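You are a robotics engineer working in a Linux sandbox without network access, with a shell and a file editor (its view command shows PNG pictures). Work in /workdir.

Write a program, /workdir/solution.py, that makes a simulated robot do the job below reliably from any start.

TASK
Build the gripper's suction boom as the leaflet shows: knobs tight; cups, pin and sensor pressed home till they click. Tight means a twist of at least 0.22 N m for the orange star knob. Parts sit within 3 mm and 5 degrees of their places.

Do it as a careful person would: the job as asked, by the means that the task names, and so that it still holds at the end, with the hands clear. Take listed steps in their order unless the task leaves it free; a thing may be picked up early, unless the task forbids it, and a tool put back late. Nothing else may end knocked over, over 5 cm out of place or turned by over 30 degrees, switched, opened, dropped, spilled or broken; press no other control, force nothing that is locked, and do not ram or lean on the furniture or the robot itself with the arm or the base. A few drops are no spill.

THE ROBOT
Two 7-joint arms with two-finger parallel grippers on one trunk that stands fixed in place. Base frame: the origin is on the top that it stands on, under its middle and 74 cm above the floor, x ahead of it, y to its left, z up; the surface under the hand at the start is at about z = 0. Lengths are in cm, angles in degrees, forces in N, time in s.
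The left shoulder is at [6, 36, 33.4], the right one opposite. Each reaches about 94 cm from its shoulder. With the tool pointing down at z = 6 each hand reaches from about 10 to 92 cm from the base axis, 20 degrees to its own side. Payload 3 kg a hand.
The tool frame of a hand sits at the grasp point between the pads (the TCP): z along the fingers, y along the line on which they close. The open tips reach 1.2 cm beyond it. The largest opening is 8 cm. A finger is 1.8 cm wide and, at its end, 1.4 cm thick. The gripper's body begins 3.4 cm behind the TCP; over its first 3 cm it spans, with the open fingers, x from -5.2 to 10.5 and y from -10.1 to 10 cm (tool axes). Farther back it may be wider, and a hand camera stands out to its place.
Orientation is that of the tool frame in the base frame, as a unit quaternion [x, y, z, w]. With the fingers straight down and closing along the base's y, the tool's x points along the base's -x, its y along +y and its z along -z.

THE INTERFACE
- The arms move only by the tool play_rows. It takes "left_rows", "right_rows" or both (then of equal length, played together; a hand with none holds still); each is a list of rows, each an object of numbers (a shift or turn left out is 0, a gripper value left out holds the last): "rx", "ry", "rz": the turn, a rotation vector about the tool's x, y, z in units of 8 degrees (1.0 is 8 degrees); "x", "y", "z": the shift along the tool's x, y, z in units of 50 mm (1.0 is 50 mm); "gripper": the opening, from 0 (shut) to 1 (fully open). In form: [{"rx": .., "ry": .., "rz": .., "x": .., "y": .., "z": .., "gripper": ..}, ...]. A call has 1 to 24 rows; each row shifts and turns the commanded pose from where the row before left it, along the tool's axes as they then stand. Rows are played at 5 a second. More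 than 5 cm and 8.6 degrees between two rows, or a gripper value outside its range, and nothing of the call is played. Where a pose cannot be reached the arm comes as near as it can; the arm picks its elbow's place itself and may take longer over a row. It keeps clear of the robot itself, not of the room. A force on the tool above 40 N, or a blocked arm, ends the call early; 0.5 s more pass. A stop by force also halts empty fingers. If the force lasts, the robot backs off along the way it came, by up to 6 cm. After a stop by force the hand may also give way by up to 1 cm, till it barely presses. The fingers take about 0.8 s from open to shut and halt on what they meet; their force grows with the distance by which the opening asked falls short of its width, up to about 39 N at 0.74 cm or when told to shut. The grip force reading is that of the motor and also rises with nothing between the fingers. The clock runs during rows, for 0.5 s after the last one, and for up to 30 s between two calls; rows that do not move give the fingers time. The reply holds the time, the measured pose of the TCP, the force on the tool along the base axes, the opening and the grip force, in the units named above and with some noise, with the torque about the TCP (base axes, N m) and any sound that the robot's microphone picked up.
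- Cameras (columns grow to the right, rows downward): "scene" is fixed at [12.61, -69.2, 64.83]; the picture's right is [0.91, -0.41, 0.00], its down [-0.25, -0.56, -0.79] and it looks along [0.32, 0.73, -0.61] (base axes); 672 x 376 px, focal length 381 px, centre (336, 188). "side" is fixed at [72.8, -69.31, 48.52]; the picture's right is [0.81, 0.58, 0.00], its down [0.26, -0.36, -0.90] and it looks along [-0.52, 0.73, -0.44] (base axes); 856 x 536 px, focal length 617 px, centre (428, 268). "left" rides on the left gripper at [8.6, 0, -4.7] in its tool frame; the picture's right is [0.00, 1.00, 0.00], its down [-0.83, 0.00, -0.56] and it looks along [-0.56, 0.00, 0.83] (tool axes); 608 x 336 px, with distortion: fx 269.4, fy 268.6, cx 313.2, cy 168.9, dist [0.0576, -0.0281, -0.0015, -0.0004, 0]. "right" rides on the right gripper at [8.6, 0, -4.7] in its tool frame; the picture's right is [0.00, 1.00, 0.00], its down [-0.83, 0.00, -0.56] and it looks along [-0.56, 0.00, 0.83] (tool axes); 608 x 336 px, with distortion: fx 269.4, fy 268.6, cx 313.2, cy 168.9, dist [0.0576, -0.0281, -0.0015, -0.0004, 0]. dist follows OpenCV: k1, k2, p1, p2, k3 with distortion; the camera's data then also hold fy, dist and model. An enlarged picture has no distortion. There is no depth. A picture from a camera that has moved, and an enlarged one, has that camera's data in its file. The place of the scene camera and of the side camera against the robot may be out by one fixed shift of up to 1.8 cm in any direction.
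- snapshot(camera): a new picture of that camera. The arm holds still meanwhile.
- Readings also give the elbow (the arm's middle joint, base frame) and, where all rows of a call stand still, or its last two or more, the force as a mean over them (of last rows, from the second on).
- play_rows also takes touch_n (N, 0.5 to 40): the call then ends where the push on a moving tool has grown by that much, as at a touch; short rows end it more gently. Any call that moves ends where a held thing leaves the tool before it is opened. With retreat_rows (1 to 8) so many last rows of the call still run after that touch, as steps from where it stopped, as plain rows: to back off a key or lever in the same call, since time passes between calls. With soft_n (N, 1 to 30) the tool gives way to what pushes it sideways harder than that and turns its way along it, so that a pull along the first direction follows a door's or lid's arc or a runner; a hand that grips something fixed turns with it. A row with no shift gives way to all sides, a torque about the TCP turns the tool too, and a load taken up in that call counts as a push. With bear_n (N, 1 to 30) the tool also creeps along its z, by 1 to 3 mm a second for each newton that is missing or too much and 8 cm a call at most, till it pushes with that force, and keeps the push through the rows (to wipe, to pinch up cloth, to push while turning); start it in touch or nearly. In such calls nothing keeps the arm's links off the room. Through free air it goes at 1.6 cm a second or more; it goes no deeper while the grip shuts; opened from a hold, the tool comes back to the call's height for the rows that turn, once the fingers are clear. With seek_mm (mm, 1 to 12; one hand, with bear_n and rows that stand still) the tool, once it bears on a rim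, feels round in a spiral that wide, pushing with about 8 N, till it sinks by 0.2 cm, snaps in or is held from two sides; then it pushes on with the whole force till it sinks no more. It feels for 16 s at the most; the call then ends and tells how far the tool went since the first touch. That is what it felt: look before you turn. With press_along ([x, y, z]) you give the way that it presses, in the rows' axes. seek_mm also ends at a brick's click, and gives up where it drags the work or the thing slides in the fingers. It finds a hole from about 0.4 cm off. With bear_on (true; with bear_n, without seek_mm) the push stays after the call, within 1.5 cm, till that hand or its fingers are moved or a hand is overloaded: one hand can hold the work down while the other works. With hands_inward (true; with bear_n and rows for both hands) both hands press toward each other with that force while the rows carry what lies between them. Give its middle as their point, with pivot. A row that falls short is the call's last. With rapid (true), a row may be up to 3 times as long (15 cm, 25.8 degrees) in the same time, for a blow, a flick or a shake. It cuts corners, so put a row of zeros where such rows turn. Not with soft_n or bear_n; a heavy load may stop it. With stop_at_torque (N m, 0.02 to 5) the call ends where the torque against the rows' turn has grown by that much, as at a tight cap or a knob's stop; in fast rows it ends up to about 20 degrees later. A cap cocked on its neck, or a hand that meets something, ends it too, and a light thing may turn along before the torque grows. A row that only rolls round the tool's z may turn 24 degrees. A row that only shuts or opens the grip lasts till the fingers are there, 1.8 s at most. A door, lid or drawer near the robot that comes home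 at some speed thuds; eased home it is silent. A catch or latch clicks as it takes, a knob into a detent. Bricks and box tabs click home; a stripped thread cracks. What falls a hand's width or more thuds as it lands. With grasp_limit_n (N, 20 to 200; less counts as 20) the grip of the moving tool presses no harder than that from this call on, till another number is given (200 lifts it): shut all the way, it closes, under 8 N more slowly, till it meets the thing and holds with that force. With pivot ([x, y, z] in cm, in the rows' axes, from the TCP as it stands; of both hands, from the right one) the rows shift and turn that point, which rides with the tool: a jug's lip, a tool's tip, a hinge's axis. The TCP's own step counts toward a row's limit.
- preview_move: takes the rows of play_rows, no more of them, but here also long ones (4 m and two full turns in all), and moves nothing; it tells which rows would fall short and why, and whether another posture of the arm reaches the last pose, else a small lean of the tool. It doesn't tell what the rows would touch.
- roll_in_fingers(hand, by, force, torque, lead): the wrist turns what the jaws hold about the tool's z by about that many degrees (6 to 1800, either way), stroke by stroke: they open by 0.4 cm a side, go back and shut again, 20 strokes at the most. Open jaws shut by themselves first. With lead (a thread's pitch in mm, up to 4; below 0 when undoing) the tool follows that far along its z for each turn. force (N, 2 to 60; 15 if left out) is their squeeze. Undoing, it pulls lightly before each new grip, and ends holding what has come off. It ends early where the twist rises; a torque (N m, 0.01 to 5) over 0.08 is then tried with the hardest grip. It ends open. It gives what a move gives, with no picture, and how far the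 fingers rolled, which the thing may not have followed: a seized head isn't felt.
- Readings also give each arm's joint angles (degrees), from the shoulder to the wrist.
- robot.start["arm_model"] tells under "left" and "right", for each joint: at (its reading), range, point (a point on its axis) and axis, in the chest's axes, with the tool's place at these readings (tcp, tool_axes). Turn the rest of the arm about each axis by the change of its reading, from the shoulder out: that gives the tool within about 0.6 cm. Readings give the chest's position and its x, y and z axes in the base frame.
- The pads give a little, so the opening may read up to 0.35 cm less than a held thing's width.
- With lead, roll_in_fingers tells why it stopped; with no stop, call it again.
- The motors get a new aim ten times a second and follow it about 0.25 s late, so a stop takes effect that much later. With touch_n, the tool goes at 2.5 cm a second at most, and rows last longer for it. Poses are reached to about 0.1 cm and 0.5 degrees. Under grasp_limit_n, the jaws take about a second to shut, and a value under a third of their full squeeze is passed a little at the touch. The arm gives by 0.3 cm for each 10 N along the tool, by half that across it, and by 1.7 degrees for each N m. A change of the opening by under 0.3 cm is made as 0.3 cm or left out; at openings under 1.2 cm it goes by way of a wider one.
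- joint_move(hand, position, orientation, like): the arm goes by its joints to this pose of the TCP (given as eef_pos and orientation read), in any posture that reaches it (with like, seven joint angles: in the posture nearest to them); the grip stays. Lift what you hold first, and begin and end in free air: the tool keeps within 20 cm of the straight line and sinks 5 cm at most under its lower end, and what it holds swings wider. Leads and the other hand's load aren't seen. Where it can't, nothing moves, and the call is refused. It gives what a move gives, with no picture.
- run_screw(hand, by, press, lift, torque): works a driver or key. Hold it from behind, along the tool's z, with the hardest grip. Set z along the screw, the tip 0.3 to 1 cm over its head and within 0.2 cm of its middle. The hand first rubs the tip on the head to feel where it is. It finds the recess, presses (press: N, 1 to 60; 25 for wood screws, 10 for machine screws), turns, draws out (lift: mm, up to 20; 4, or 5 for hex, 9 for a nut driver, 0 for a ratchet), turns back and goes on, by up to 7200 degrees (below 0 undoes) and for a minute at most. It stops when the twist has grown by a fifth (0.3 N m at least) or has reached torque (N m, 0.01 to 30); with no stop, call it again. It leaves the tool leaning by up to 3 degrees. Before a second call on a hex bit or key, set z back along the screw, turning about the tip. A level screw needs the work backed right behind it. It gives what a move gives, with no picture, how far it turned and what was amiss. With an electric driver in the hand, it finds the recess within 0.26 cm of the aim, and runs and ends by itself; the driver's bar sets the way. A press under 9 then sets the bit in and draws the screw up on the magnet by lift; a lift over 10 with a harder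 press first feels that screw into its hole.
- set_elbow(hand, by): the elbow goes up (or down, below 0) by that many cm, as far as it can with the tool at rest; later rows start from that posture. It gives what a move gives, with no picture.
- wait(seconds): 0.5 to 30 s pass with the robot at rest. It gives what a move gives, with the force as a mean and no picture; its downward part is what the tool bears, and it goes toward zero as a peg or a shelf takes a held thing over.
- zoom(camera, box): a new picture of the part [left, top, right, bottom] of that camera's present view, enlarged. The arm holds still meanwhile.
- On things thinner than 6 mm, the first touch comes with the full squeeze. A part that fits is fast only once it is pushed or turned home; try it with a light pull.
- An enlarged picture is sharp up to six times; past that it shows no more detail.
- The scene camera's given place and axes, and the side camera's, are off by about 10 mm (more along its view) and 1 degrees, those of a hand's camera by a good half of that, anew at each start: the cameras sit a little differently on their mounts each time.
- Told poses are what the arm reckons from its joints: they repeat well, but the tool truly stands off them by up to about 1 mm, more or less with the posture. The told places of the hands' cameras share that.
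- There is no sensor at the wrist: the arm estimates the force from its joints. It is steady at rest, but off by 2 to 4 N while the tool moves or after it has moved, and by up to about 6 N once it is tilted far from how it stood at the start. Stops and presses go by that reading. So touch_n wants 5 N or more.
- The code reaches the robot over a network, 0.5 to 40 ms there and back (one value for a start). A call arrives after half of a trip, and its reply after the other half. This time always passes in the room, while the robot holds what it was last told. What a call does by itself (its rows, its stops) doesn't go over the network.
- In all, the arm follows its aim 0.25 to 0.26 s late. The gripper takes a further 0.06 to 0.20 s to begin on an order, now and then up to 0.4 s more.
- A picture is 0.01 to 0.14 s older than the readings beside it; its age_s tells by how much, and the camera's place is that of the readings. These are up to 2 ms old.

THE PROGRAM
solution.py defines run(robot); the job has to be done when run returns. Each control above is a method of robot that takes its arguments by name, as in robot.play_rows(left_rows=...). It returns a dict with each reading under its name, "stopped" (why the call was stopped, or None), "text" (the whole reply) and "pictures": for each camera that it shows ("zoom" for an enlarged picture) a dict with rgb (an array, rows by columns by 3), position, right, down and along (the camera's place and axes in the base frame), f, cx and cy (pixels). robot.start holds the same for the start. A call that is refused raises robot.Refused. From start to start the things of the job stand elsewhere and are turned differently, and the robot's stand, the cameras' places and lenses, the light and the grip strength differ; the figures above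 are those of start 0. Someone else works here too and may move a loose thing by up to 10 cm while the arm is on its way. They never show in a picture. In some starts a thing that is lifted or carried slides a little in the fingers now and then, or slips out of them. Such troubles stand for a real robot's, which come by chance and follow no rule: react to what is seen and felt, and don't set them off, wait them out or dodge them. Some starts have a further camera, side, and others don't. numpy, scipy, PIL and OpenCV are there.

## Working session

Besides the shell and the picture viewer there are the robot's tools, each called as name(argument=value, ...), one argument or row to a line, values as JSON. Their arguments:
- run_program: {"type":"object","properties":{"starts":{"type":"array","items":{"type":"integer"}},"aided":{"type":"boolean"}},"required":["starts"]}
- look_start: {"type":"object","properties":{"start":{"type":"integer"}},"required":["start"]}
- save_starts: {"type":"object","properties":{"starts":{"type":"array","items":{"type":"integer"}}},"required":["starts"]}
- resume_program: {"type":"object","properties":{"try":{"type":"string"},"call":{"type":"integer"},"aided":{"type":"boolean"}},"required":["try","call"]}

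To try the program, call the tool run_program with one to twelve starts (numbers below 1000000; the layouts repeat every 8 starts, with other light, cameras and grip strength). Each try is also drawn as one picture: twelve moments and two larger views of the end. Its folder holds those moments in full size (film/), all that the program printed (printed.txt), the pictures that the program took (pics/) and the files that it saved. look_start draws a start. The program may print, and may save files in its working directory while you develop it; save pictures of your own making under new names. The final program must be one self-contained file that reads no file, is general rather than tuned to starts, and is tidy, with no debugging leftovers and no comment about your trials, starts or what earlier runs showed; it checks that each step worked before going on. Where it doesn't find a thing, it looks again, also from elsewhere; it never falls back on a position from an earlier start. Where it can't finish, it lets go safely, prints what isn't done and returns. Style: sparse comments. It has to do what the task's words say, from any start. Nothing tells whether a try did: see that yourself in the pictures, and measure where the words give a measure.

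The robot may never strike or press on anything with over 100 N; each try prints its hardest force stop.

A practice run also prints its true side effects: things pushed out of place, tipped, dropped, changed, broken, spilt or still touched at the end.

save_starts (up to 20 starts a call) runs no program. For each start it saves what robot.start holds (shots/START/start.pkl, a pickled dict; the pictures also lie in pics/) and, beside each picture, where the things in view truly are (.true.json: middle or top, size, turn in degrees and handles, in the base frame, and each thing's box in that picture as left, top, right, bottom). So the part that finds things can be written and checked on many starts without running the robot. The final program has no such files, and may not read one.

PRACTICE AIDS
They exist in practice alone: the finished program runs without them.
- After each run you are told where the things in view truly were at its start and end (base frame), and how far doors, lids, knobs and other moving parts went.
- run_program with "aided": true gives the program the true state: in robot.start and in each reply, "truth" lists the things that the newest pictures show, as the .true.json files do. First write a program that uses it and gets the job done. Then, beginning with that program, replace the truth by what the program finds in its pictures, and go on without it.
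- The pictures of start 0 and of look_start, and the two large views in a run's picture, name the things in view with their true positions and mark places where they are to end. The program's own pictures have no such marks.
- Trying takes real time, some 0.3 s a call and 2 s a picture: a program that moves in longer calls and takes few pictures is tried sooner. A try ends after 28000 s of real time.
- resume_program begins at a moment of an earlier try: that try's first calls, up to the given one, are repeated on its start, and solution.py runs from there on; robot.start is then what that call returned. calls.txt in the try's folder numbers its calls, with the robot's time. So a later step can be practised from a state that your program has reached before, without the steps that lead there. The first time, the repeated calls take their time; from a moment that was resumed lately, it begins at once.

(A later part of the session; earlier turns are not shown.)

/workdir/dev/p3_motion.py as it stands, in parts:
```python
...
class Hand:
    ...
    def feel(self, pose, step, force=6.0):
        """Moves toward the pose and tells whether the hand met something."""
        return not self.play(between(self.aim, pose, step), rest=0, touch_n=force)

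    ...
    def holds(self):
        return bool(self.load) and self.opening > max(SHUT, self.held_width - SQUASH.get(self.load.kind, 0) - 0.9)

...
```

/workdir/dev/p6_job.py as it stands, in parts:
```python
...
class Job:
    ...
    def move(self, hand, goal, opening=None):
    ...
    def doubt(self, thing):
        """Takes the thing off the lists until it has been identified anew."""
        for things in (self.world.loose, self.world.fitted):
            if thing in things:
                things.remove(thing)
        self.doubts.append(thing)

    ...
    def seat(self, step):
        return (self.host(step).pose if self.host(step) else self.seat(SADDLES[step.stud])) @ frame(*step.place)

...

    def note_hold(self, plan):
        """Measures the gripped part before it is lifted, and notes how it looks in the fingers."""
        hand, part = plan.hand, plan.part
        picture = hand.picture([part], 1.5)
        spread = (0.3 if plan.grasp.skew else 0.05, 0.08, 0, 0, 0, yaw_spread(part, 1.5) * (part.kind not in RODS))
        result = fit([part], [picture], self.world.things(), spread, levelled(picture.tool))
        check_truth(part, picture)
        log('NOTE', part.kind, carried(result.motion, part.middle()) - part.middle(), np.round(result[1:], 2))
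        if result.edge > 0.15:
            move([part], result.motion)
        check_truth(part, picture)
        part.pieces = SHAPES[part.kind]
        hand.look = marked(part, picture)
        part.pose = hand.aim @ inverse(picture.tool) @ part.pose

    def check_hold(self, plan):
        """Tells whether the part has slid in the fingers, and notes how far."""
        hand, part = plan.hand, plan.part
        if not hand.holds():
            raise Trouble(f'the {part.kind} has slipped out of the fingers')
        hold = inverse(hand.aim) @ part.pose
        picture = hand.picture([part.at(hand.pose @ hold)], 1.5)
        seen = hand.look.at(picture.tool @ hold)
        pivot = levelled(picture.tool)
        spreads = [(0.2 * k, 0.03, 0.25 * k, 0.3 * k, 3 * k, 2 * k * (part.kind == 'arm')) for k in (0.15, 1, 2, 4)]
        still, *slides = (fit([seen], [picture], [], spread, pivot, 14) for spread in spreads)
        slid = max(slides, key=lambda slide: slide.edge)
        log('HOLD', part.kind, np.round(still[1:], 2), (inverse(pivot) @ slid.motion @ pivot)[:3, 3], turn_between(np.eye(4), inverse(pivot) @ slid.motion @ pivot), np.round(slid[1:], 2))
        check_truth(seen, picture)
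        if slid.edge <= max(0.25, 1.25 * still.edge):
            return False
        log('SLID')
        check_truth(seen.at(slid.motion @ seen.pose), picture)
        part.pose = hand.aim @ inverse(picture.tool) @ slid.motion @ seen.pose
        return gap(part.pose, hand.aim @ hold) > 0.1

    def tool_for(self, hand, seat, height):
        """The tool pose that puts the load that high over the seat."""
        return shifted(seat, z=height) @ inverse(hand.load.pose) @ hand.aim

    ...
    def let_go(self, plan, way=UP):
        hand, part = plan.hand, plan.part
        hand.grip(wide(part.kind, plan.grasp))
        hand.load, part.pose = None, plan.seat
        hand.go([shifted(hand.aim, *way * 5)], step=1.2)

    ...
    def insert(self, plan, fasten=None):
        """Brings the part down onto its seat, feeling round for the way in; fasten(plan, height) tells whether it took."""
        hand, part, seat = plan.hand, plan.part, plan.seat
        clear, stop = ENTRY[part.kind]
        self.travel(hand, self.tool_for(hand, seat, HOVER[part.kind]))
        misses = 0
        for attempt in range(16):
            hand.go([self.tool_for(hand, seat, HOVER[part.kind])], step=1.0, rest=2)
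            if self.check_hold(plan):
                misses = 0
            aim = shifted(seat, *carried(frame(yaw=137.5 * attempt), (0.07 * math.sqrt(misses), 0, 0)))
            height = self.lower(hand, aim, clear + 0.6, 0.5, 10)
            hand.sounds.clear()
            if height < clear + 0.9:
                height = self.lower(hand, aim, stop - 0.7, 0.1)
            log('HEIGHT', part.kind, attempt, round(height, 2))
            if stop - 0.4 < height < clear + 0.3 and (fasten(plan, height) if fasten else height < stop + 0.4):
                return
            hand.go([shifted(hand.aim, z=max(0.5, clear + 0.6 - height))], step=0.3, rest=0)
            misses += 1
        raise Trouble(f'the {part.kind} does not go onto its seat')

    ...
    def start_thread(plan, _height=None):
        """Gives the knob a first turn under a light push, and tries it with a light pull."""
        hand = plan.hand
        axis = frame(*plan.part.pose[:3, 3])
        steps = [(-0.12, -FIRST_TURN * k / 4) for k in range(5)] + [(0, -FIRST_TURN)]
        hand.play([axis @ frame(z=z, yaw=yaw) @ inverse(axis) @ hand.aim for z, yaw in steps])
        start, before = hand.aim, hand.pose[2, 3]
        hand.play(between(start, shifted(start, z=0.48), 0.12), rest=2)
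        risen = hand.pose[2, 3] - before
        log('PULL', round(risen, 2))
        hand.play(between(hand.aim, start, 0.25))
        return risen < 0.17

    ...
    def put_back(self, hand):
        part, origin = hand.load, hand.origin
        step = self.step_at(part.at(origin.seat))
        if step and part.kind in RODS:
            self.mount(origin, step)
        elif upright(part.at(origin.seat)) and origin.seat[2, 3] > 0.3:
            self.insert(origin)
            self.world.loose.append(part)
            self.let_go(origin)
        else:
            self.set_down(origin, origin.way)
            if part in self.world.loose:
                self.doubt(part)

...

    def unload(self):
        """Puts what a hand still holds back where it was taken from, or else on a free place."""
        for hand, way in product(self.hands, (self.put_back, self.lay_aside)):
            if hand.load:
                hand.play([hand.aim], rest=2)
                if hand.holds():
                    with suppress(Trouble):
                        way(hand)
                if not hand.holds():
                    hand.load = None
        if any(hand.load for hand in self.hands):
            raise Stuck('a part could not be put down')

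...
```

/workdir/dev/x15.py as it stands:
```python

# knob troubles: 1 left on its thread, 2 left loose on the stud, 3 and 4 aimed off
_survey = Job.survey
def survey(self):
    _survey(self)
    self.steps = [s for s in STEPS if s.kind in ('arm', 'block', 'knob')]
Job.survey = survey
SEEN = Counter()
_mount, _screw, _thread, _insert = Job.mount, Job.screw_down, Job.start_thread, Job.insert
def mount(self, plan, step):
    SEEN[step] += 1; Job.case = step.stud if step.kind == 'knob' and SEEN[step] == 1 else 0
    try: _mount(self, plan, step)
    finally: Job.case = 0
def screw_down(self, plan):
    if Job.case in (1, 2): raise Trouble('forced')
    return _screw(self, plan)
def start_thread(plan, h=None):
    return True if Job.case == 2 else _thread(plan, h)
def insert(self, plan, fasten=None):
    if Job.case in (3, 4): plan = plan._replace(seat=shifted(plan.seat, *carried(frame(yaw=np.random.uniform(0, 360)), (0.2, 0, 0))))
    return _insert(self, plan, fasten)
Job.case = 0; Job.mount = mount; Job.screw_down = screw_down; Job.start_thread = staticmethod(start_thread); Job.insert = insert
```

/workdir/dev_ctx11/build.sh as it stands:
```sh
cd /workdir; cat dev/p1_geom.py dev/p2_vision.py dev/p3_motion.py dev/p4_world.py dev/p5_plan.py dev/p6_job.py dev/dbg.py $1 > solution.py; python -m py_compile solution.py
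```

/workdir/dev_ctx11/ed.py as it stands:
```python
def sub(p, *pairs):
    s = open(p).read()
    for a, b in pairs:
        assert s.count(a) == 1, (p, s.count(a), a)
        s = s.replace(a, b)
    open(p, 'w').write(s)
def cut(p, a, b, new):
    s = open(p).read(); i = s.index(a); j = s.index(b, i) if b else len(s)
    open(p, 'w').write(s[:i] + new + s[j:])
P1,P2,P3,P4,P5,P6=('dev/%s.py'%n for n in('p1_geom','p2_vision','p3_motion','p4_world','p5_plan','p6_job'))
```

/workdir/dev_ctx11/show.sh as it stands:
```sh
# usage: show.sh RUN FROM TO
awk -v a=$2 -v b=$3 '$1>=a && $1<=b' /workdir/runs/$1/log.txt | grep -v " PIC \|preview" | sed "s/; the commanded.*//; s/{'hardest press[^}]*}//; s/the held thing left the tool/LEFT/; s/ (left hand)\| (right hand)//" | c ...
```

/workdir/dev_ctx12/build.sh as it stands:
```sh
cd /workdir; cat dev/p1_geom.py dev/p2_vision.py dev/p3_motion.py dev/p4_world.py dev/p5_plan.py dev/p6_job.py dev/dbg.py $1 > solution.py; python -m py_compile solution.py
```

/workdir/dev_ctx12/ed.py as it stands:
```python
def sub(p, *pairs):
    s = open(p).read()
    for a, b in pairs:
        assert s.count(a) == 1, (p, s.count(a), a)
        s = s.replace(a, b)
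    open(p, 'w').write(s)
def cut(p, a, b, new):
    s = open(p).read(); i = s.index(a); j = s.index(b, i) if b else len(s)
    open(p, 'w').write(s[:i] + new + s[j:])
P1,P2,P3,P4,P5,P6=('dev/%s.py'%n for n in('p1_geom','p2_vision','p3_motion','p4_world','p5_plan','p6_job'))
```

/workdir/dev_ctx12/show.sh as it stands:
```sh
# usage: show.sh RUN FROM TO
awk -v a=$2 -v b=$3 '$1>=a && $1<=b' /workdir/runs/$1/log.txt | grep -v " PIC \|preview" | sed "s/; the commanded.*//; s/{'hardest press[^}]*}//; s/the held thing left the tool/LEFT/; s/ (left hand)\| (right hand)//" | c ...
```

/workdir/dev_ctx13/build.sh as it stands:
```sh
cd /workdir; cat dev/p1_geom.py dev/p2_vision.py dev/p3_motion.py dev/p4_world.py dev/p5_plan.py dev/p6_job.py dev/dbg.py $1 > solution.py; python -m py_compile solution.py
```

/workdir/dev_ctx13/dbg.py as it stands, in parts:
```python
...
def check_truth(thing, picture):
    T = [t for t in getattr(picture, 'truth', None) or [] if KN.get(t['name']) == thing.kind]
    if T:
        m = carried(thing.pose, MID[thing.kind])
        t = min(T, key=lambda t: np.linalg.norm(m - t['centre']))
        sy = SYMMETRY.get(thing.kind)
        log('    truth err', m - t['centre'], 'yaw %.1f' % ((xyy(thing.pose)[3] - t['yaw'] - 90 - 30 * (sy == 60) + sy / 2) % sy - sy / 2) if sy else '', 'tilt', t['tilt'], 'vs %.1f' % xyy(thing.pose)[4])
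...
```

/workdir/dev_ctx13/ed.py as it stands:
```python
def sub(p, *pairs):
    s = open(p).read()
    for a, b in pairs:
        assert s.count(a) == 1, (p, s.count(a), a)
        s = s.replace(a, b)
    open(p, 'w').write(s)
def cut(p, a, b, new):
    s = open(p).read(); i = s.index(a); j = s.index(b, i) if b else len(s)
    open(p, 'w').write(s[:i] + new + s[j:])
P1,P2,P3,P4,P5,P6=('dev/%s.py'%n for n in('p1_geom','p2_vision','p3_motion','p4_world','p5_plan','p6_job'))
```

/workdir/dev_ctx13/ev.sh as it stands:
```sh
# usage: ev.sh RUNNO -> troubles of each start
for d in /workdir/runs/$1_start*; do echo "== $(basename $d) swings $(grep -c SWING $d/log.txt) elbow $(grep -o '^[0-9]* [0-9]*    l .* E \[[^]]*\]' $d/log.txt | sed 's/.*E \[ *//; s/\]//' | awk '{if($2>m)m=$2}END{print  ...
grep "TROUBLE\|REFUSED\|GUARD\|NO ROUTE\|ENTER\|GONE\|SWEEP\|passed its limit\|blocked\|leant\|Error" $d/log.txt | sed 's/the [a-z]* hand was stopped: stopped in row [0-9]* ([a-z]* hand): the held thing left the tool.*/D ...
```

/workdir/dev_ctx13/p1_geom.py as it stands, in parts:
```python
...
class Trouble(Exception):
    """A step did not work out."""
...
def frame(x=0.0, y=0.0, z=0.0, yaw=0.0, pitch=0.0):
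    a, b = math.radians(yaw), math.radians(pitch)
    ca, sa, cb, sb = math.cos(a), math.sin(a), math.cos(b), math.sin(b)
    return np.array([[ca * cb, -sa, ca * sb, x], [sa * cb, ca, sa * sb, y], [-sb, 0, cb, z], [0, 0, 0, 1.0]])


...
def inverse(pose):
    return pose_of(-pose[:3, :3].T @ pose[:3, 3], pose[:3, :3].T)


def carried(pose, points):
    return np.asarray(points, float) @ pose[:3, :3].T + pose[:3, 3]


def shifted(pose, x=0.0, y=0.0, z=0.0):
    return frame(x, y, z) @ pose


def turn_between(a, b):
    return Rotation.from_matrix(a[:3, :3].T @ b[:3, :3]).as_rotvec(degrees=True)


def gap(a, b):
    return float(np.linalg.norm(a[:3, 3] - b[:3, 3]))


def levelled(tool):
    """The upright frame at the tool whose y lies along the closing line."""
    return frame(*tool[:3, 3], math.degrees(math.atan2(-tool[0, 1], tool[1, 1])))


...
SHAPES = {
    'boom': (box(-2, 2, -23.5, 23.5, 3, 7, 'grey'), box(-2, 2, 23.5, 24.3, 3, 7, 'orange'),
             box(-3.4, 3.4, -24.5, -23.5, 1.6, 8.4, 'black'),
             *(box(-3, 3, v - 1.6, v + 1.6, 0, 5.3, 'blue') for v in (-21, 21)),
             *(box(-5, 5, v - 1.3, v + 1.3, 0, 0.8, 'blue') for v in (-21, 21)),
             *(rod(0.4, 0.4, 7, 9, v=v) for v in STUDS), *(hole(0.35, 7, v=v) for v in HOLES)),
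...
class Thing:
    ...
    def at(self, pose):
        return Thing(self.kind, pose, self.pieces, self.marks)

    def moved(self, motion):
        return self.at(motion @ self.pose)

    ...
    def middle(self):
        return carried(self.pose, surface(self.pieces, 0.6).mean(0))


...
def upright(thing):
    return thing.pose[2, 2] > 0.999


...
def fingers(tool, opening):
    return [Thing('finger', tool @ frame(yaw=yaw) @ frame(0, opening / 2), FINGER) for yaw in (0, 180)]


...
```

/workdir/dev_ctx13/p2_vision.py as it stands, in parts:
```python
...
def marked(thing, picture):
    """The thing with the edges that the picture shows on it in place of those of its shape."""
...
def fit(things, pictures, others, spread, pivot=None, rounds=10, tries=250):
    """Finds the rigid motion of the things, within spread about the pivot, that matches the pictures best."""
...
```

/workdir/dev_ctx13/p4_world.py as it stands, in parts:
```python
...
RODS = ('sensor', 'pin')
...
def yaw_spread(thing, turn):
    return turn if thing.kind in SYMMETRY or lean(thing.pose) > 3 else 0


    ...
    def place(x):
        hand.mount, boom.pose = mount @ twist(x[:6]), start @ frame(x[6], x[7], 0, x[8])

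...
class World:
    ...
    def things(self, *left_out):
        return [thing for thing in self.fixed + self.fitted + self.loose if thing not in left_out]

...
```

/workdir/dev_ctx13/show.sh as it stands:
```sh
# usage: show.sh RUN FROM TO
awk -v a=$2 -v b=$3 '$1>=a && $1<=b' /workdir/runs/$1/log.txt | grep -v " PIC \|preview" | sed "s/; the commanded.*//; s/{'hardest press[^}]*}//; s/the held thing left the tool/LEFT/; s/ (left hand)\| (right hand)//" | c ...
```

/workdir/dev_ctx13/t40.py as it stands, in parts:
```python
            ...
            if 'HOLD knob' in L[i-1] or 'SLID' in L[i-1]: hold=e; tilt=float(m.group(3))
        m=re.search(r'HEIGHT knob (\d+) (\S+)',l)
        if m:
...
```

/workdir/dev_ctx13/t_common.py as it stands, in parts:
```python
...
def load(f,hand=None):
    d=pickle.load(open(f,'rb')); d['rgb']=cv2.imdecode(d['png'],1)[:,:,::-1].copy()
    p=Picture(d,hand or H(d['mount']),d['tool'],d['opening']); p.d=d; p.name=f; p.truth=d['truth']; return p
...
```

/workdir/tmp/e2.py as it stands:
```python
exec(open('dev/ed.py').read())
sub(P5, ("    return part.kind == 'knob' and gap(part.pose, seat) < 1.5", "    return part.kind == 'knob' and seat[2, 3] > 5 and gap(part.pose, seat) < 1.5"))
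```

```bash
cd /workdir && cat > tmp/e3.py <<'E'
exec(open('dev/ed.py').read())
cut(P6, "    def note_hold(self, plan):", "    def tool_for(", '''    def note_hold(self, plan):
        """Measures the gripped part before it is lifted, and notes how it looks in the fingers."""
        hand, part, grasp = plan.hand, plan.part, plan.grasp
        picture = hand.picture([part], 1.5)
        pivot = levelled(picture.tool)
        spread = (0.3 if grasp.skew else 0.05, 0.08, 0, 0, 0, yaw_spread(part, 1.5) * (part.kind not in RODS))
        result = fit([part], [picture], self.world.things(), spread, pivot)
        motion = result.motion if result.edge > 0.15 else frame()
        check_truth(part, picture)
        log('NOTE', part.kind, carried(result.motion, part.middle()) - part.middle(), np.round(result[1:], 2))
        part.pieces = SHAPES[part.kind]
        hand.look = marked(part.moved(motion), picture).moved(inverse(picture.tool))
        # Along the pads the view from above is better than this slanted one.
        doubtful = 0 if grasp.skew or grasp.hold else np.clip((inverse(pivot) @ motion @ pivot)[0, 3], -0.15, 0.15)
        check_truth(part.at(shifted(motion @ part.pose, *-doubtful * pivot[:3, 0])), picture)
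        part.pose = hand.aim @ inverse(picture.tool) @ shifted(motion @ part.pose, *-doubtful * pivot[:3, 0])

    def check_hold(self, plan):
        """Tells whether the part has slid in the fingers, and notes how far."""
        hand, part = plan.hand, plan.part
        if not hand.holds():
            raise Trouble(f'the {part.kind} has slipped out of the fingers')
        before = part.pose
        picture = hand.picture([part.moved(hand.pose @ inverse(hand.aim))], 1.5)
        seen, pivot = hand.look.moved(picture.tool), levelled(picture.tool)
        spreads = [(0.2 * k, 0.03, 0.25 * k, 0.3 * k, 3 * k, 2 * k * (part.kind == 'arm')) for k in (0.15, 1, 2, 4)]
        still, *slides = (fit([seen], [picture], [], spread, pivot, 14) for spread in spreads)
        slid = max(slides, key=lambda slide: slide.edge)
        log('HOLD', part.kind, np.round(still[1:], 2), (inverse(pivot) @ slid.motion @ pivot)[:3, 3], turn_between(np.eye(4), inverse(pivot) @ slid.motion @ pivot), np.round(slid[1:], 2))
        check_truth(part.moved(picture.tool @ inverse(hand.aim)), picture)
        if slid.edge > max(0.25, 1.25 * still.edge):
            slide = inverse(picture.tool) @ slid.motion @ picture.tool
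            move([hand.look], slide)
            move([part], hand.aim @ slide @ inverse(hand.aim))
            log('SLID')
            check_truth(part.moved(picture.tool @ inverse(hand.aim)), picture)
        return gap(part.pose, before) > 0.1

''')
sub(P6,
("""            if self.check_hold(plan):
                misses = 0
""", """            if self.check_hold(plan):
                if misses and part.kind == 'knob':
                    raise Trouble('the knob has tipped in the fingers')
                misses = 0
"""),
("return risen < 0.17", "return risen < 0.25"),
("""        elif upright(part.at(origin.seat)) and origin.seat[2, 3] > 0.3:
""", """        elif origin.seat[2, 3] > 3:
            raise Trouble(f'the {part.kind} does not belong where it was')
        elif upright(part.at(origin.seat)) and origin.seat[2, 3] > 0.3:
"""),
("""    def unload(self):
        \"\"\"Puts what a hand still holds back where it was taken from, or else on a free place.\"\"\"
        for hand, way in product(self.hands, (self.put_back, self.lay_aside)):
""", """    def leave_if_caught(self, hand):
        if hand.bumped and hand.feel(shifted(hand.aim, z=1.5), 0.15, 12):
            self.doubt(hand.load)
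            self.let_go(hand.origin._replace(seat=hand.load.pose))

    def unload(self):
        \"\"\"Puts what a hand still holds back where it was taken from, or else on a free place.\"\"\"
        for hand, way in product(self.hands, (self.leave_if_caught, self.put_back, self.lay_aside)):
"""))
E
python tmp/e3.py && grep -n "def cut" -A8 dev/ed.py && grep -n "^def move" -A4 dev/p4_world.py && grep -n "def levelled" -A5 dev/p1_geom.py && sed -n '/def note_hold/,/def lower/p' dev/p6_job.py | grep -c "def " ; cat dev/release.sh
```

```text
7:def cut(p, a, b, new):
8-    s = open(p).read(); i = s.index(a); j = s.index(b, i) if b else len(s)
9-    open(p, 'w').write(s[:i] + new + s[j:])
10-P1,P2,P3,P4,P5,P6=('dev/%s.py'%n for n in('p1_geom','p2_vision','p3_motion','p4_world','p5_plan','p6_job'))
18:def move(things, motion):
19-    for thing in things:
20-        thing.pose = motion @ thing.pose
21-
22-
70:def levelled(tool):
71-    """The upright frame at the tool whose y lies along the closing line."""
72-    return frame(*tool[:3, 3], math.degrees(math.atan2(-tool[0, 1], tool[1, 1])))
73-
74-
75-def lean(pose):
4
cd /workdir; cat dev/p1_geom.py dev/p2_vision.py dev/p3_motion.py dev/p4_world.py dev/p5_plan.py dev/p6_job.py | grep -v '^ *\(log\|check_truth\)(' > solution.py; python -m py_compile solution.py; grep -n 'log(\|check_truth\|dump(\|xyy' solution.py | grep -v 'np.log('
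```

```bash
cd /workdir && cat > tmp/e4.py <<'E'
exec(open('dev/ed.py').read())
sub(P6, ("        if hand.bumped and hand.feel(shifted(hand.aim, z=1.5), 0.15, 12):", "        if hand.bumped and hand.feel(shifted(hand.aim, z=1.5), 0.15, 12) and hand.reply['stopped']:"))
E
python tmp/e4.py && sh dev/build.sh dev/x15.py && tail -3 solution.py
```

```text
    if Job.case in (3, 4): plan = plan._replace(seat=shifted(plan.seat, *carried(frame(yaw=np.random.uniform(0, 360)), (0.2, 0, 0))))
    return _insert(self, plan, fasten)
Job.case = 0; Job.mount = mount; Job.screw_down = screw_down; Job.start_thread = staticmethod(start_thread); Job.insert = insert
```

run_program(
  starts=[71,76,83,84,85],
  aided=true,
)

```text
start 71: the program ran to its end; ended at 1906 s after 1218 calls; force stops 1, the hardest at 62 N; side effects: none; picture: runs/049_start71/film.png
truly, at the start (base frame, cm): black cup arm middle [21.7, 30.0, 3.7], turned -91.0 degrees; yellow stem spring middle [38.8, 27.3, 1.7], turned -87.0 degrees; black cup arm middle [25.1, 39.1, 3.7], turned -93.0 degrees; yellow stem spring middle [49.7, 36.0, 1.7], turned -117.0 degrees; black cup arm middle [31.6, 46.8, 3.7], turned -64.0 degrees; yellow stem spring middle [47.1, 30.5, 1.7], turned -76.0 degrees; red locator block middle [28.5, -27.2, 1.5], turned -68.0 degrees; blue bellows cup middle [43.0, -19.0, 2.9], turned -90.0 degrees; blue bellows cup middle [43.0, -27.0, 2.9], turned -90.0 degrees; blue bellows cup middle [43.0, -35.0, 2.9], turned -90.0 degrees; tall locating pin middle [26.0, -37.0, 5.6], turned -90.0 degrees; orange-tipped sensor middle [32.0, -37.0, 4.6], turned -90.0 degrees; orange star knob middle [42.2, 22.7, 1.2], turned -82.0 degrees; orange star knob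 middle [33.6, 14.2, 1.2], turned -71.0 degrees; orange star knob middle [36.4, 7.8, 1.2], turned -97.0 degrees; orange star knob middle [36.8, -7.4, 1.2], turned -116.0 degrees
truly, at the end (base frame, cm): black cup arm middle [32.3, -13.5, 8.9], turned -90.0 degrees; yellow stem spring middle [38.8, 27.3, 1.7], turned -87.0 degrees; black cup arm middle [27.7, -2.5, 8.9], turned 90.0 degrees; yellow stem spring middle [49.7, 36.0, 1.7], turned -117.0 degrees; black cup arm middle [32.3, 19.5, 8.9], turned -90.0 degrees; yellow stem spring middle [47.1, 30.5, 1.7], turned -76.0 degrees; red locator block middle [30.0, 8.4, 6.7], turned -89.0 degrees; blue bellows cup middle [43.0, -19.0, 2.9], turned -90.0 degrees; blue bellows cup middle [43.0, -27.0, 2.9], turned -90.0 degrees; blue bellows cup middle [43.0, -35.0, 2.9], turned -90.0 degrees; tall locating pin middle [26.0, -37.1, 5.6], turned -90.0 degrees; orange-tipped sensor middle [32.0, -37.0, 4.6], turned -90.0 degrees; orange star knob middle [30.0, -13.5, 9.4], turned 86.0 degrees; orange star knob middle [30.0, -2.5, 9.4], turned 145.0 degrees; orange star knob middle [30.0, 19.5, 9.4], turned -34.0 degrees; orange star knob middle [30.0, 8.5, 9.4], turned -33.0 degrees
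The boom is built.

start 76: the program ran to its end; ended at 1623 s after 938 calls; force stops 0; side effects: none; picture: runs/049_start76/film.png
truly, at the start (base frame, cm): black cup arm middle [25.9, 38.2, 3.7], turned -96.0 degrees; yellow stem spring middle [42.8, 29.1, 1.7], turned -74.0 degrees; black cup arm middle [29.3, 44.0, 3.7], turned -90.0 degrees; yellow stem spring middle [35.7, 35.2, 1.7], turned -80.0 degrees; black cup arm middle [19.3, 49.9, 3.7], turned -97.0 degrees; yellow stem spring middle [40.9, 38.5, 1.7], turned -127.0 degrees; red locator block middle [26.1, -22.2, 1.5], turned -111.0 degrees; blue bellows cup middle [43.0, -14.0, 2.9], turned -90.0 degrees; blue bellows cup middle [43.0, -22.0, 2.9], turned -90.0 degrees; blue bellows cup middle [43.0, -30.0, 2.9], turned -90.0 degrees; tall locating pin middle [26.0, -32.0, 5.6], turned -90.0 degrees; orange-tipped sensor middle [32.0, -32.0, 4.6], turned -90.0 degrees; orange star knob middle [38.1, 16.6, 1.2], turned -110.0 degrees; orange star knob middle [38.8, 5.2, 1.2], turned -73.0 degrees; orange star knob middle [41.2, 22.8, 1.2], turned -118.0 degrees; orange star knob middle [33.9, -1.9, 1.2], turned -117.0 degrees
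truly, at the end (base frame, cm): black cup arm middle [27.7, 2.5, 8.9], turned 90.0 degrees; yellow stem spring middle [42.8, 29.1, 1.7], turned -74.0 degrees; black cup arm middle [32.3, 24.5, 8.9], turned -90.0 degrees; yellow stem spring middle [35.7, 35.2, 1.7], turned -80.0 degrees; black cup arm middle [32.3, -8.5, 8.9], turned -90.0 degrees; yellow stem spring middle [40.9, 38.5, 1.7], turned -127.0 degrees; red locator block middle [30.0, 13.5, 6.7], turned -90.0 degrees; blue bellows cup middle [43.0, -14.0, 2.9], turned -90.0 degrees; blue bellows cup middle [43.0, -22.0, 2.9], turned -90.0 degrees; blue bellows cup middle [43.0, -30.0, 2.9], turned -90.0 degrees; tall locating pin middle [26.0, -32.0, 5.6], turned -90.0 degrees; orange-tipped sensor middle [32.0, -32.0, 4.6], turned -90.0 degrees; orange star knob middle [30.0, 24.5, 9.4], turned 87.0 degrees; orange star knob middle [30.0, -8.5, 9.4], turned -137.0 degrees; orange star knob middle [30.0, 13.5, 9.4], turned -32.0 degrees; orange star knob middle [30.0, 2.5, 9.4], turned -30.0 degrees
The boom is built.

start 83: the program ran to its end; ended at 1892 s after 1137 calls; force stops 0; side effects: none; picture: runs/049_start83/film.png
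truly, at the start (base frame, cm): black cup arm middle [30.4, 40.5, 3.7], turned -93.0 degrees; yellow stem spring middle [46.1, 37.7, 1.7], turned -50.0 degrees; black cup arm middle [25.5, 50.2, 3.7], turned -94.0 degrees; yellow stem spring middle [34.1, 46.9, 1.7], turned -63.0 degrees; black cup arm middle [31.4, 58.1, 3.7], turned -64.0 degrees; yellow stem spring middle [40.6, 54.6, 1.7], turned -107.0 degrees; red locator block middle [15.3, -15.1, 1.5], turned -105.0 degrees; blue bellows cup middle [43.0, -9.0, 2.9], turned -90.0 degrees; blue bellows cup middle [43.0, -17.0, 2.9], turned -90.0 degrees; blue bellows cup middle [43.0, -25.0, 2.9], turned -90.0 degrees; tall locating pin middle [26.0, -27.0, 5.6], turned -90.0 degrees; orange-tipped sensor middle [32.0, -27.0, 4.6], turned -90.0 degrees; orange star knob middle [35.3, 24.3, 1.2], turned -90.0 degrees; orange star knob middle [42.5, 26.4, 1.2], turned -52.0 degrees; orange star knob middle [45.8, 20.2, 1.2], turned -69.0 degrees; orange star knob middle [46.4, 10.3, 1.2], turned -108.0 degrees
truly, at the end (base frame, cm): black cup arm middle [32.3, -3.6, 8.9], turned -90.0 degrees; yellow stem spring middle [46.1, 37.7, 1.7], turned -50.0 degrees; black cup arm middle [27.7, 7.4, 8.9], turned 90.0 degrees; yellow stem spring middle [41.8, 43.0, 1.7], turned -40.0 degrees; black cup arm middle [32.3, 29.5, 8.9], turned -90.0 degrees; yellow stem spring middle [40.6, 54.6, 1.7], turned -107.0 degrees; red locator block middle [30.0, 18.5, 6.7], turned -90.0 degrees; blue bellows cup middle [43.0, -9.0, 2.9], turned -90.0 degrees; blue bellows cup middle [43.0, -17.0, 2.9], turned -90.0 degrees; blue bellows cup middle [43.0, -25.0, 2.9], turned -90.0 degrees; tall locating pin middle [26.0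, -27.0, 5.6], turned -90.0 degrees; orange-tipped sensor middle [32.0, -27.0, 4.6], turned -90.0 degrees; orange star knob middle [30.0, 7.5, 9.4], turned 149.0 degrees; orange star knob middle [30.0, -3.5, 9.4], turned -88.0 degrees; orange star knob middle [30.0, 18.5, 9.4], turned -5.0 degrees; orange star knob middle [30.0, 29.5, 9.4], turned 33.0 degrees
The boom is built.

start 84: the program ran to its end; ended at 1616 s after 934 calls; force stops 1, the hardest at 57 N; side effects: none; picture: runs/049_start84/film.png
truly, at the start (base frame, cm): black cup arm middle [25.9, 38.2, 3.7], turned -96.0 degrees; yellow stem spring middle [42.8, 29.1, 1.7], turned -74.0 degrees; black cup arm middle [29.2, 44.0, 3.7], turned -90.0 degrees; yellow stem spring middle [35.6, 35.2, 1.7], turned -80.0 degrees; black cup arm middle [19.2, 49.9, 3.7], turned -97.0 degrees; yellow stem spring middle [40.9, 38.5, 1.7], turned -127.0 degrees; red locator block middle [26.1, -22.2, 1.5], turned -111.0 degrees; blue bellows cup middle [43.0, -14.0, 2.9], turned -90.0 degrees; blue bellows cup middle [43.0, -22.0, 2.9], turned -90.0 degrees; blue bellows cup middle [43.0, -30.0, 2.9], turned -90.0 degrees; tall locating pin middle [26.0, -32.0, 5.6], turned -90.0 degrees; orange-tipped sensor middle [32.0, -32.0, 4.6], turned -90.0 degrees; orange star knob middle [38.1, 16.6, 1.2], turned -110.0 degrees; orange star knob middle [38.8, 5.2, 1.2], turned -73.0 degrees; orange star knob middle [41.2, 22.8, 1.2], turned -118.0 degrees; orange star knob middle [33.9, -1.9, 1.2], turned -117.0 degrees
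truly, at the end (base frame, cm): black cup arm middle [27.7, 2.5, 8.9], turned 90.0 degrees; yellow stem spring middle [42.8, 29.1, 1.7], turned -74.0 degrees; black cup arm middle [32.3, 24.5, 8.9], turned -90.0 degrees; yellow stem spring middle [35.6, 35.2, 1.7], turned -80.0 degrees; black cup arm middle [32.3, -8.5, 8.9], turned -90.0 degrees; yellow stem spring middle [40.9, 38.5, 1.7], turned -127.0 degrees; red locator block middle [30.0, 13.5, 6.7], turned -90.0 degrees; blue bellows cup middle [43.0, -14.0, 2.9], turned -90.0 degrees; blue bellows cup middle [43.0, -22.0, 2.9], turned -90.0 degrees; blue bellows cup middle [43.0, -30.0, 2.9], turned -90.0 degrees; tall locating pin middle [26.0, -32.0, 5.6], turned -90.0 degrees; orange-tipped sensor middle [32.0, -32.0, 4.6], turned -90.0 degrees; orange star knob middle [30.0, 24.5, 9.4], turned 89.0 degrees; orange star knob middle [30.0, -8.5, 9.4], turned -151.0 degrees; orange star knob middle [30.0, 13.5, 9.4], turned -30.0 degrees; orange star knob middle [30.0, 2.5, 9.4], turned -32.0 degrees
The boom is built.

start 85: the program ran to its end; ended at 1655 s after 975 calls; force stops 0; side effects: none; picture: runs/049_start85/film.png
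truly, at the start (base frame, cm): black cup arm middle [17.7, 21.8, 3.7], turned -59.0 degrees; yellow stem spring middle [39.2, 21.0, 1.7], turned -70.0 degrees; black cup arm middle [30.6, 22.5, 3.7], turned -90.0 degrees; yellow stem spring middle [45.6, 18.6, 1.7], turned -88.0 degrees; black cup arm middle [35.7, 40.3, 3.7], turned -96.0 degrees; yellow stem spring middle [32.1, 34.8, 1.7], turned -59.0 degrees; red locator block middle [28.1, -38.5, 1.5], turned -96.0 degrees; blue bellows cup middle [43.0, -29.0, 2.9], turned -90.0 degrees; blue bellows cup middle [43.0, -37.0, 2.9], turned -90.0 degrees; blue bellows cup middle [43.0, -45.0, 2.9], turned -90.0 degrees; tall locating pin middle [26.0, -47.0, 5.6], turned -90.0 degrees; orange-tipped sensor middle [32.0, -47.0, 4.6], turned -90.0 degrees; orange star knob middle [41.5, 12.4, 1.2], turned -113.0 degrees; orange star knob middle [37.1, -4.5, 1.2], turned -93.0 degrees; orange star knob middle [43.2, 2.2, 1.2], turned -56.0 degrees; orange star knob middle [43.5, -9.5, 1.2], turned -110.0 degrees
truly, at the end (base frame, cm): black cup arm middle [32.3, -23.5, 8.9], turned -90.0 degrees; yellow stem spring middle [39.2, 21.0, 1.7], turned -70.0 degrees; black cup arm middle [27.7, -12.5, 8.9], turned 90.0 degrees; yellow stem spring middle [45.6, 18.6, 1.7], turned -88.0 degrees; black cup arm middle [32.3, 9.6, 8.9], turned -90.0 degrees; yellow stem spring middle [32.1, 34.8, 1.7], turned -59.0 degrees; red locator block middle [30.0, -1.5, 6.7], turned -90.0 degrees; blue bellows cup middle [43.0, -29.0, 2.9], turned -90.0 degrees; blue bellows cup middle [43.0, -37.0, 2.9], turned -90.0 degrees; blue bellows cup middle [43.0, -45.0, 2.9], turned -90.0 degrees; tall locating pin middle [26.0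, -47.0, 5.6], turned -90.0 degrees; orange-tipped sensor middle [32.0, -47.0, 4.6], turned -90.0 degrees; orange star knob middle [30.0, -23.5, 9.4], turned 86.0 degrees; orange star knob middle [30.0, -1.5, 9.4], turned -19.0 degrees; orange star knob middle [30.0, -12.5, 9.4], turned -154.0 degrees; orange star knob middle [30.0, 9.5, 9.4], turned -155.0 degrees
The boom is built.
```

```bash
cd /workdir && for s in 71 76 83 84 85; do echo == $s; grep "HEIGHT knob\|PULL\|TROUBLE\|TIGHT\|passed its\|ASKANCE\|NO ROUTE" runs/049_start$s/log.txt | sed 's/the commanded.*//; s/E \[.*stopped//; s/HEIGHT knob/H/' | cut -c1-130 | awk '{$2=""; printf "%s; ", $0}'; echo; done
```

```text
== 71
405  TROUBLE the block was not gripped; 545  H 0 0.69; 547  PULL 0.0; 550  TROUBLE forced; 584  PULL 0.0; 720  TIGHT 1872.491150354146 0.31999999999999984; 759  H 0 0.74; 761  TROUBLE forced; 794  PULL 0.01; 853  TIGHT 1909.8529778183756 0.2899999999999996; 889  H 0 0.77; 891  PULL 0.0; 1027  TIGHT 1896.0401497925407 0.31999999999999984; 1073  r 15 {'touch_n': 6.0} [29.97, -13.58, 11.2] yaw 60 lean 0 F [-0.6, -1.2, 2.5] Tz 0.01 op 2.99 32.6 in row 9 (right h; 1073  H 0 0.69; 1075  PULL 0.01; 1211  TIGHT 1895.6612710136806 0.31999999999999984; 
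== 76
343  H 0 0.65; 345  PULL 0.0; 348  TROUBLE forced; 391  PULL 0.0; 468  TIGHT 1871.4570142123182 0.3500000000000001; 504  H 0 0.71; 506  TROUBLE forced; 540  PULL 0.0; 598  TIGHT 1881.341511507628 0.20000000000000018; 627  H 0 0.64; 629  PULL 0.01; 765  TIGHT 1895.9636419695653 0.3500000000000001; 793  H 0 0.89; 795  PULL 0.0; 931  TIGHT 1895.71619097474 0.3500000000000001; 
== 83
251  TROUBLE the left hand was stopped: stopped in row 11 (left hand): the held thing left the tool;; 462  H 0 0.54; 464  PULL 0.0; 467  TROUBLE forced; 523  PULL 0.01; 600  TIGHT 1872.7880539433704 0.3600000000000003; 632  H 0 0.71; 634  TROUBLE forced; 673  PULL 0.01; 731  TIGHT 1904.7983454094192 0.30000000000000027; 771  H 0 0.72; 773  PULL 0.54; 777  TROUBLE the knob has tipped in the fingers; 820  H 0 0.74; 822  PULL 0.0; 958  TIGHT 1895.975412258269 0.3600000000000003; 991  H 0 0.68; 993  PULL 0.01; 1129  TIGHT 1896.0799733830493 0.3600000000000003; 
== 84
342  H 0 0.68; 344  PULL 0.0; 347  TROUBLE forced; 388  PULL 0.0; 465  TIGHT 1872.6360839635067 0.33000000000000007; 500  H 0 0.69; 502  TROUBLE forced; 536  PULL 0.0; 594  TIGHT 1882.8837260718017 0.20000000000000018; 623  H 0 0.91; 625  PULL 0.0; 761  TIGHT 1896.3063994490967 0.33999999999999986; 789  r 15 {'touch_n': 6.0} [30.0, -8.45, 11.22] yaw 180 lean 0 F [-1.2, -0.1, -0.4] Tz -0.02 op 2.99 31.6 in row 9 (right; 789  H 0 0.73; 791  PULL 0.0; 927  TIGHT 1896.095905632578 0.2999999999999998; 
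== 85
373  H 0 0.78; 375  PULL 0.0; 378  TROUBLE forced; 410  PULL 0.0; 546  TIGHT 1873.083878302097 0.3500000000000001; 576  H 0 0.66; 578  TROUBLE forced; 616  PULL 0.0; 675  TIGHT 1896.3920688404464 0.3500000000000001; 713  H 0 0.78; 715  PULL 0.0; 719  ASKANCE 3.16 24.997628096643144; 854  TIGHT 1895.0023719033568 0.3500000000000001; 883  H 0 0.82; 885  PULL 0.0; 962  TIGHT 1876.112825784734 0.16000000000000014; 
```

```bash
cd /workdir && grep "^107[0-5] " runs/049_start71/log.txt | grep -v PIC | cut -c1-260; grep "^78[6-9] \|^79[01] " runs/049_start84/log.txt | grep -v PIC| cut -c1-260; grep -h "passed its limit" runs/0[34]*/log.txt | grep "touch_n': 6" | cut -c1-230 | head
```

```text
1070 1646    r 3  [29.83, -13.39, 13.49] yaw 60 lean 0 F [-2.1, 0.5, 0.0] Tz -0.19 op 2.99 32.2 E [  8 -36  66] sw -2 q3 -9  
1071 1646 HOLD knob [ 0.55  0.62 58.5 ] [ 0.02 -0.01 -0.01] [ 0.11 -0.91  0.  ] [ 0.55  0.62 58.35]
1071 1646     truth err [-0.07 -0.07 -0.02] yaw -0.1 tilt 0 vs 0.1
1072 1648    r 4 {'touch_n': 10} [29.84, -13.41, 11.9] yaw 60 lean 0 F [-1.1, 1.6, 0.1] Tz -0.06 op 2.99 31.8 E [  9 -34  66] sw -2 q3 -9  
1073 1651    r 15 {'touch_n': 6.0} [29.97, -13.58, 11.2] yaw 60 lean 0 F [-0.6, -1.2, 2.5] Tz 0.01 op 2.99 32.6 E [ 10 -34  66] sw -1 q3 -10 stopped in row 9 (right hand): the force on the tool passed its limit at 62 N (the readings are from after the stop) 
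1073 1651 HEIGHT knob 0 0.69
1074 1653    r 7  [29.96, -13.57, 11.19] yaw 36 lean 0 F [-4.3, 1.6, 2.4] Tz -0.1 op 2.99 32.1 E [  9 -34  66] sw -1 q3 -6  
1075 1654    r 6  [29.95, -13.57, 11.2] yaw 36 lean 0 F [-0.8, 5.4, -12.8] Tz -0.09 op 2.99 31.8 E [  9 -34  66] sw -1 q3 -6  
1075 1654 PULL 0.01
786 1346    r 3  [29.99, -8.68, 13.48] yaw 180 lean 0 F [0.0, 1.0, -0.1] Tz -0.2 op 2.99 32.4 E [  8 -32  66] sw 1 q3 11  
787 1346 HOLD knob [ 0.62  1.   60.  ] [-0. -0.  0.] [ 0.13 -0.42 -0.  ] [ 0.62  1.   60.  ]
787 1346     truth err [ 0.04  0.03 -0.01] yaw -0.1 tilt 0 vs 0.2
788 1349    r 4 {'touch_n': 10} [30.01, -8.64, 11.91] yaw 180 lean 0 F [-1.3, 1.1, 0.9] Tz -0.02 op 2.99 32.4 E [ 10 -31  66] sw 1 q3 11  
789 1351    r 15 {'touch_n': 6.0} [30.0, -8.45, 11.22] yaw 180 lean 0 F [-1.2, -0.1, -0.4] Tz -0.02 op 2.99 31.6 E [ 10 -30  65] sw 1 q3 12 stopped in row 9 (right hand): the force on the tool passed its limit at 57 N (the readings are from after the stop) 
789 1351 HEIGHT knob 0 0.73
790 1353    r 7  [30.0, -8.45, 11.21] yaw 156 lean 0 F [-0.3, -0.6, 0.3] Tz -0.1 op 2.99 32.3 E [ 10 -30  65] sw 1 q3 13  
791 1355    r 6  [30.0, -8.45, 11.21] yaw 156 lean 0 F [3.7, 3.1, -14.4] Tz -0.11 op 2.99 32.0 E [ 10 -30  65] sw 1 q3 13  
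791 1355 PULL 0.0
593 1002    l 15 {'touch_n': 6.0} [29.83, -2.75, 11.3] yaw -120 lean 0 F [1.7, -0.5, 0.2] Tz 0.01 op 3.22 28.1 E [20 30 62] sw 17 stopped in row 8 (left hand): the force on the tool passed its limit at 40 N (the readings are from 
736 1370    l 15 {'touch_n': 6.0} [30.08, -3.48, 11.55] yaw -120 lean 1 F [0.7, 0.7, -2.0] Tz 0.13 op 2.97 30.7 E [15 26 63] sw 5 q3 24 stopped in row 6 (left hand): the force on the tool passed its limit at 40 N (the readings are
786 1005    l 15 {'touch_n': 6.0} [29.94, 13.5, 11.31] yaw 0 lean 1 F [-0.6, 0.3, 0.1] Tz 0.0 op 2.95 38.1 E [ 7 31 66] sw -4 q3 29 stopped in row 8 (left hand): the force on the tool passed its limit at 50 N (the readings are fro
434 626    r 15 {'touch_n': 6.0} [29.96, 9.5, 11.22] yaw 179 lean 0 F [-0.6, 1.0, -3.5] Tz 0.06 op 2.98 37.2 E [ 19 -24  61] sw -11 q3 31 stopped in row 8 (right hand): the force on the tool passed its limit at 40 N (the readings 
820 1336    r 15 {'touch_n': 6.0} [29.96, -12.48, 11.38] yaw 59 lean 0 F [0.9, 1.2, 0.7] Tz 0.04 op 2.99 29.2 E [ 10 -33  66] sw -1 q3 -7 stopped in row 8 (right hand): the force on the tool passed its limit at 40 N (the readings 
1614 2463    l 15 {'touch_n': 6.0} [29.98, -12.54, 11.43] yaw -120 lean 0 F [0.3, -0.5, 2.8] Tz 0.08 op 2.96 33.2 E [17 21 60] sw 6 q3 15 stopped in row 7 (left hand): the force on the tool passed its limit at 40 N (the readings a
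1009 1545    l 15 {'touch_n': 6.0} [30.0, 13.46, 11.14] yaw 0 lean 16 F [-2.1, 0.0, 3.6] Tz -0.06 op 2.96 36.1 E [10 31 65] sw -2 q3 20 stopped in row 11 (left hand): the force on the tool passed its limit at 40 N (the readings ar
1073 1651    r 15 {'touch_n': 6.0} [29.97, -13.58, 11.2] yaw 60 lean 0 F [-0.6, -1.2, 2.5] Tz 0.01 op 2.99 32.6 E [ 10 -34  66] sw -1 q3 -10 stopped in row 9 (right hand): the force on the tool passed its limit at 62 N (the readin
789 1351    r 15 {'touch_n': 6.0} [30.0, -8.45, 11.22] yaw 180 lean 0 F [-1.2, -0.1, -0.4] Tz -0.02 op 2.99 31.6 E [ 10 -30  65] sw 1 q3 12 stopped in row 9 (right hand): the force on the tool passed its limit at 57 N (the reading
```

```bash
cd /workdir && cat > tmp/e5.py <<'E'
exec(open('dev/ed.py').read())
sub(P6, ("        for attempt in range(16):\n", "        for attempt in range(4 if part.kind == 'knob' else 16):\n"))
E
python tmp/e5.py; cat runs/03[5-9]*/log.txt runs/04*/log.txt 2>/dev/null | grep TIGHT | awk '{printf "%d %.2f\n", $4, $5}' | sort -n | awk '{a[NR]=$0} END{print NR; for(i=1;i<=8;i++)print a[i]; print "..."; for(i=NR-5;i<=NR;i++)print a[i]}'; sh dev/show.sh 049_start85 950 963 150
```

```text
190
1871 0.35
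1872 0.32
1872 0.33
1872 0.36
1873 0.35
1876 0.16
1876 0.16
1879 0.36
...
1906 0.36
1906 0.36
1906 0.38
1906 0.38
1909 0.29
1942 0.24
950 1616    l 16  [30.23, -23.38, 10.59] yaw -105 lean 12 F [-1.1, -0.1, 1.4] Tz 0.06 op 4.49 0.0 E [18 13 53] sw 11 q3 15  
951 1618    l 3 {'grasp_limit_n': 24} [30.03, -23.36, 10.55] yaw -105 lean 12 F [-4.9, 2.2, 1.1] Tz 0.02 op 3.0 20.8 E [18 13 53] sw 11 q3 15  
952 1620    l 4  [30.11, -23.38, 10.56] yaw -135 lean 12 F [-2.7, -2.1, 2.9] Tz 0.07 op 3.0 21.0 E [19 14 54] sw 13 q3 18  
953 1621    l 4  [30.16, -23.47, 10.53] yaw -165 lean 12 F [-2.1, -4.7, 2.3] Tz 0.11 op 3.0 20.6 E [20 15 55] sw 16 q3 22  
954 1622    l 4  [30.14, -23.56, 10.5] yaw 165 lean 12 F [-1.4, -6.4, 1.8] Tz -0.16 op 3.0 20.7 E [21 16 55] sw 18 q3 25  
955 1624    l 4  [30.1, -23.62, 10.51] yaw 135 lean 12 F [-2.4, -8.1, 1.7] Tz -0.04 op 3.0 20.9 E [23 18 55] sw 23 q3 31  
955 1624 STROKE 1756.112825784734 3.0 3.0
956 1626    l 3  [30.1, -23.63, 10.51] yaw 135 lean 12 F [-0.5, -0.5, 1.7] Tz -0.06 op 4.49 0.0 E [23 18 55] sw 23 q3 31  
957 1629    l 16  [30.17, -23.41, 10.54] yaw -105 lean 12 F [0.1, -1.8, 2.4] Tz -0.06 op 4.49 0.0 E [18 13 53] sw 11 q3 15  
958 1631    l 3 {'grasp_limit_n': 24} [30.02, -23.38, 10.54] yaw -105 lean 12 F [-4.5, 2.2, 3.7] Tz -0.01 op 3.0 21.4 E [18 13 53] sw 11 q3 15  
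959 1632    l 4  [30.08, -23.43, 10.52] yaw -135 lean 12 F [-2.6, 0.8, 3.0] Tz -0.16 op 3.0 21.3 E [19 14 54] sw 13 q3 18  
960 1634    l 4  [30.12, -23.48, 10.51] yaw -165 lean 12 F [-4.4, -5.3, 3.0] Tz 0.01 op 3.0 21.7 E [20 15 54] sw 16 q3 22  
961 1635    l 4  [30.1, -23.54, 10.48] yaw 165 lean 12 F [-3.9, -4.4, 2.2] Tz 0.32 op 3.0 22.1 E [21 16 55] sw 18 q3 25  
962 1637    l 4  [30.15, -23.65, 10.52] yaw 136 lean 13 F [-5.1, -7.3, 1.6] Tz 0.38 op 3.16 23.1 E [23 18 55] sw 23 q3 31  
962 1637 TIGHT 1876.112825784734 0.16000000000000014
963 1639    l 3  [30.15, -23.65, 10.51] yaw 136 lean 13 F [-2.4, -1.1, 1.9] Tz -0.11 op 4.52 0.1 E [23 18 55] sw 23 q3 31  
```

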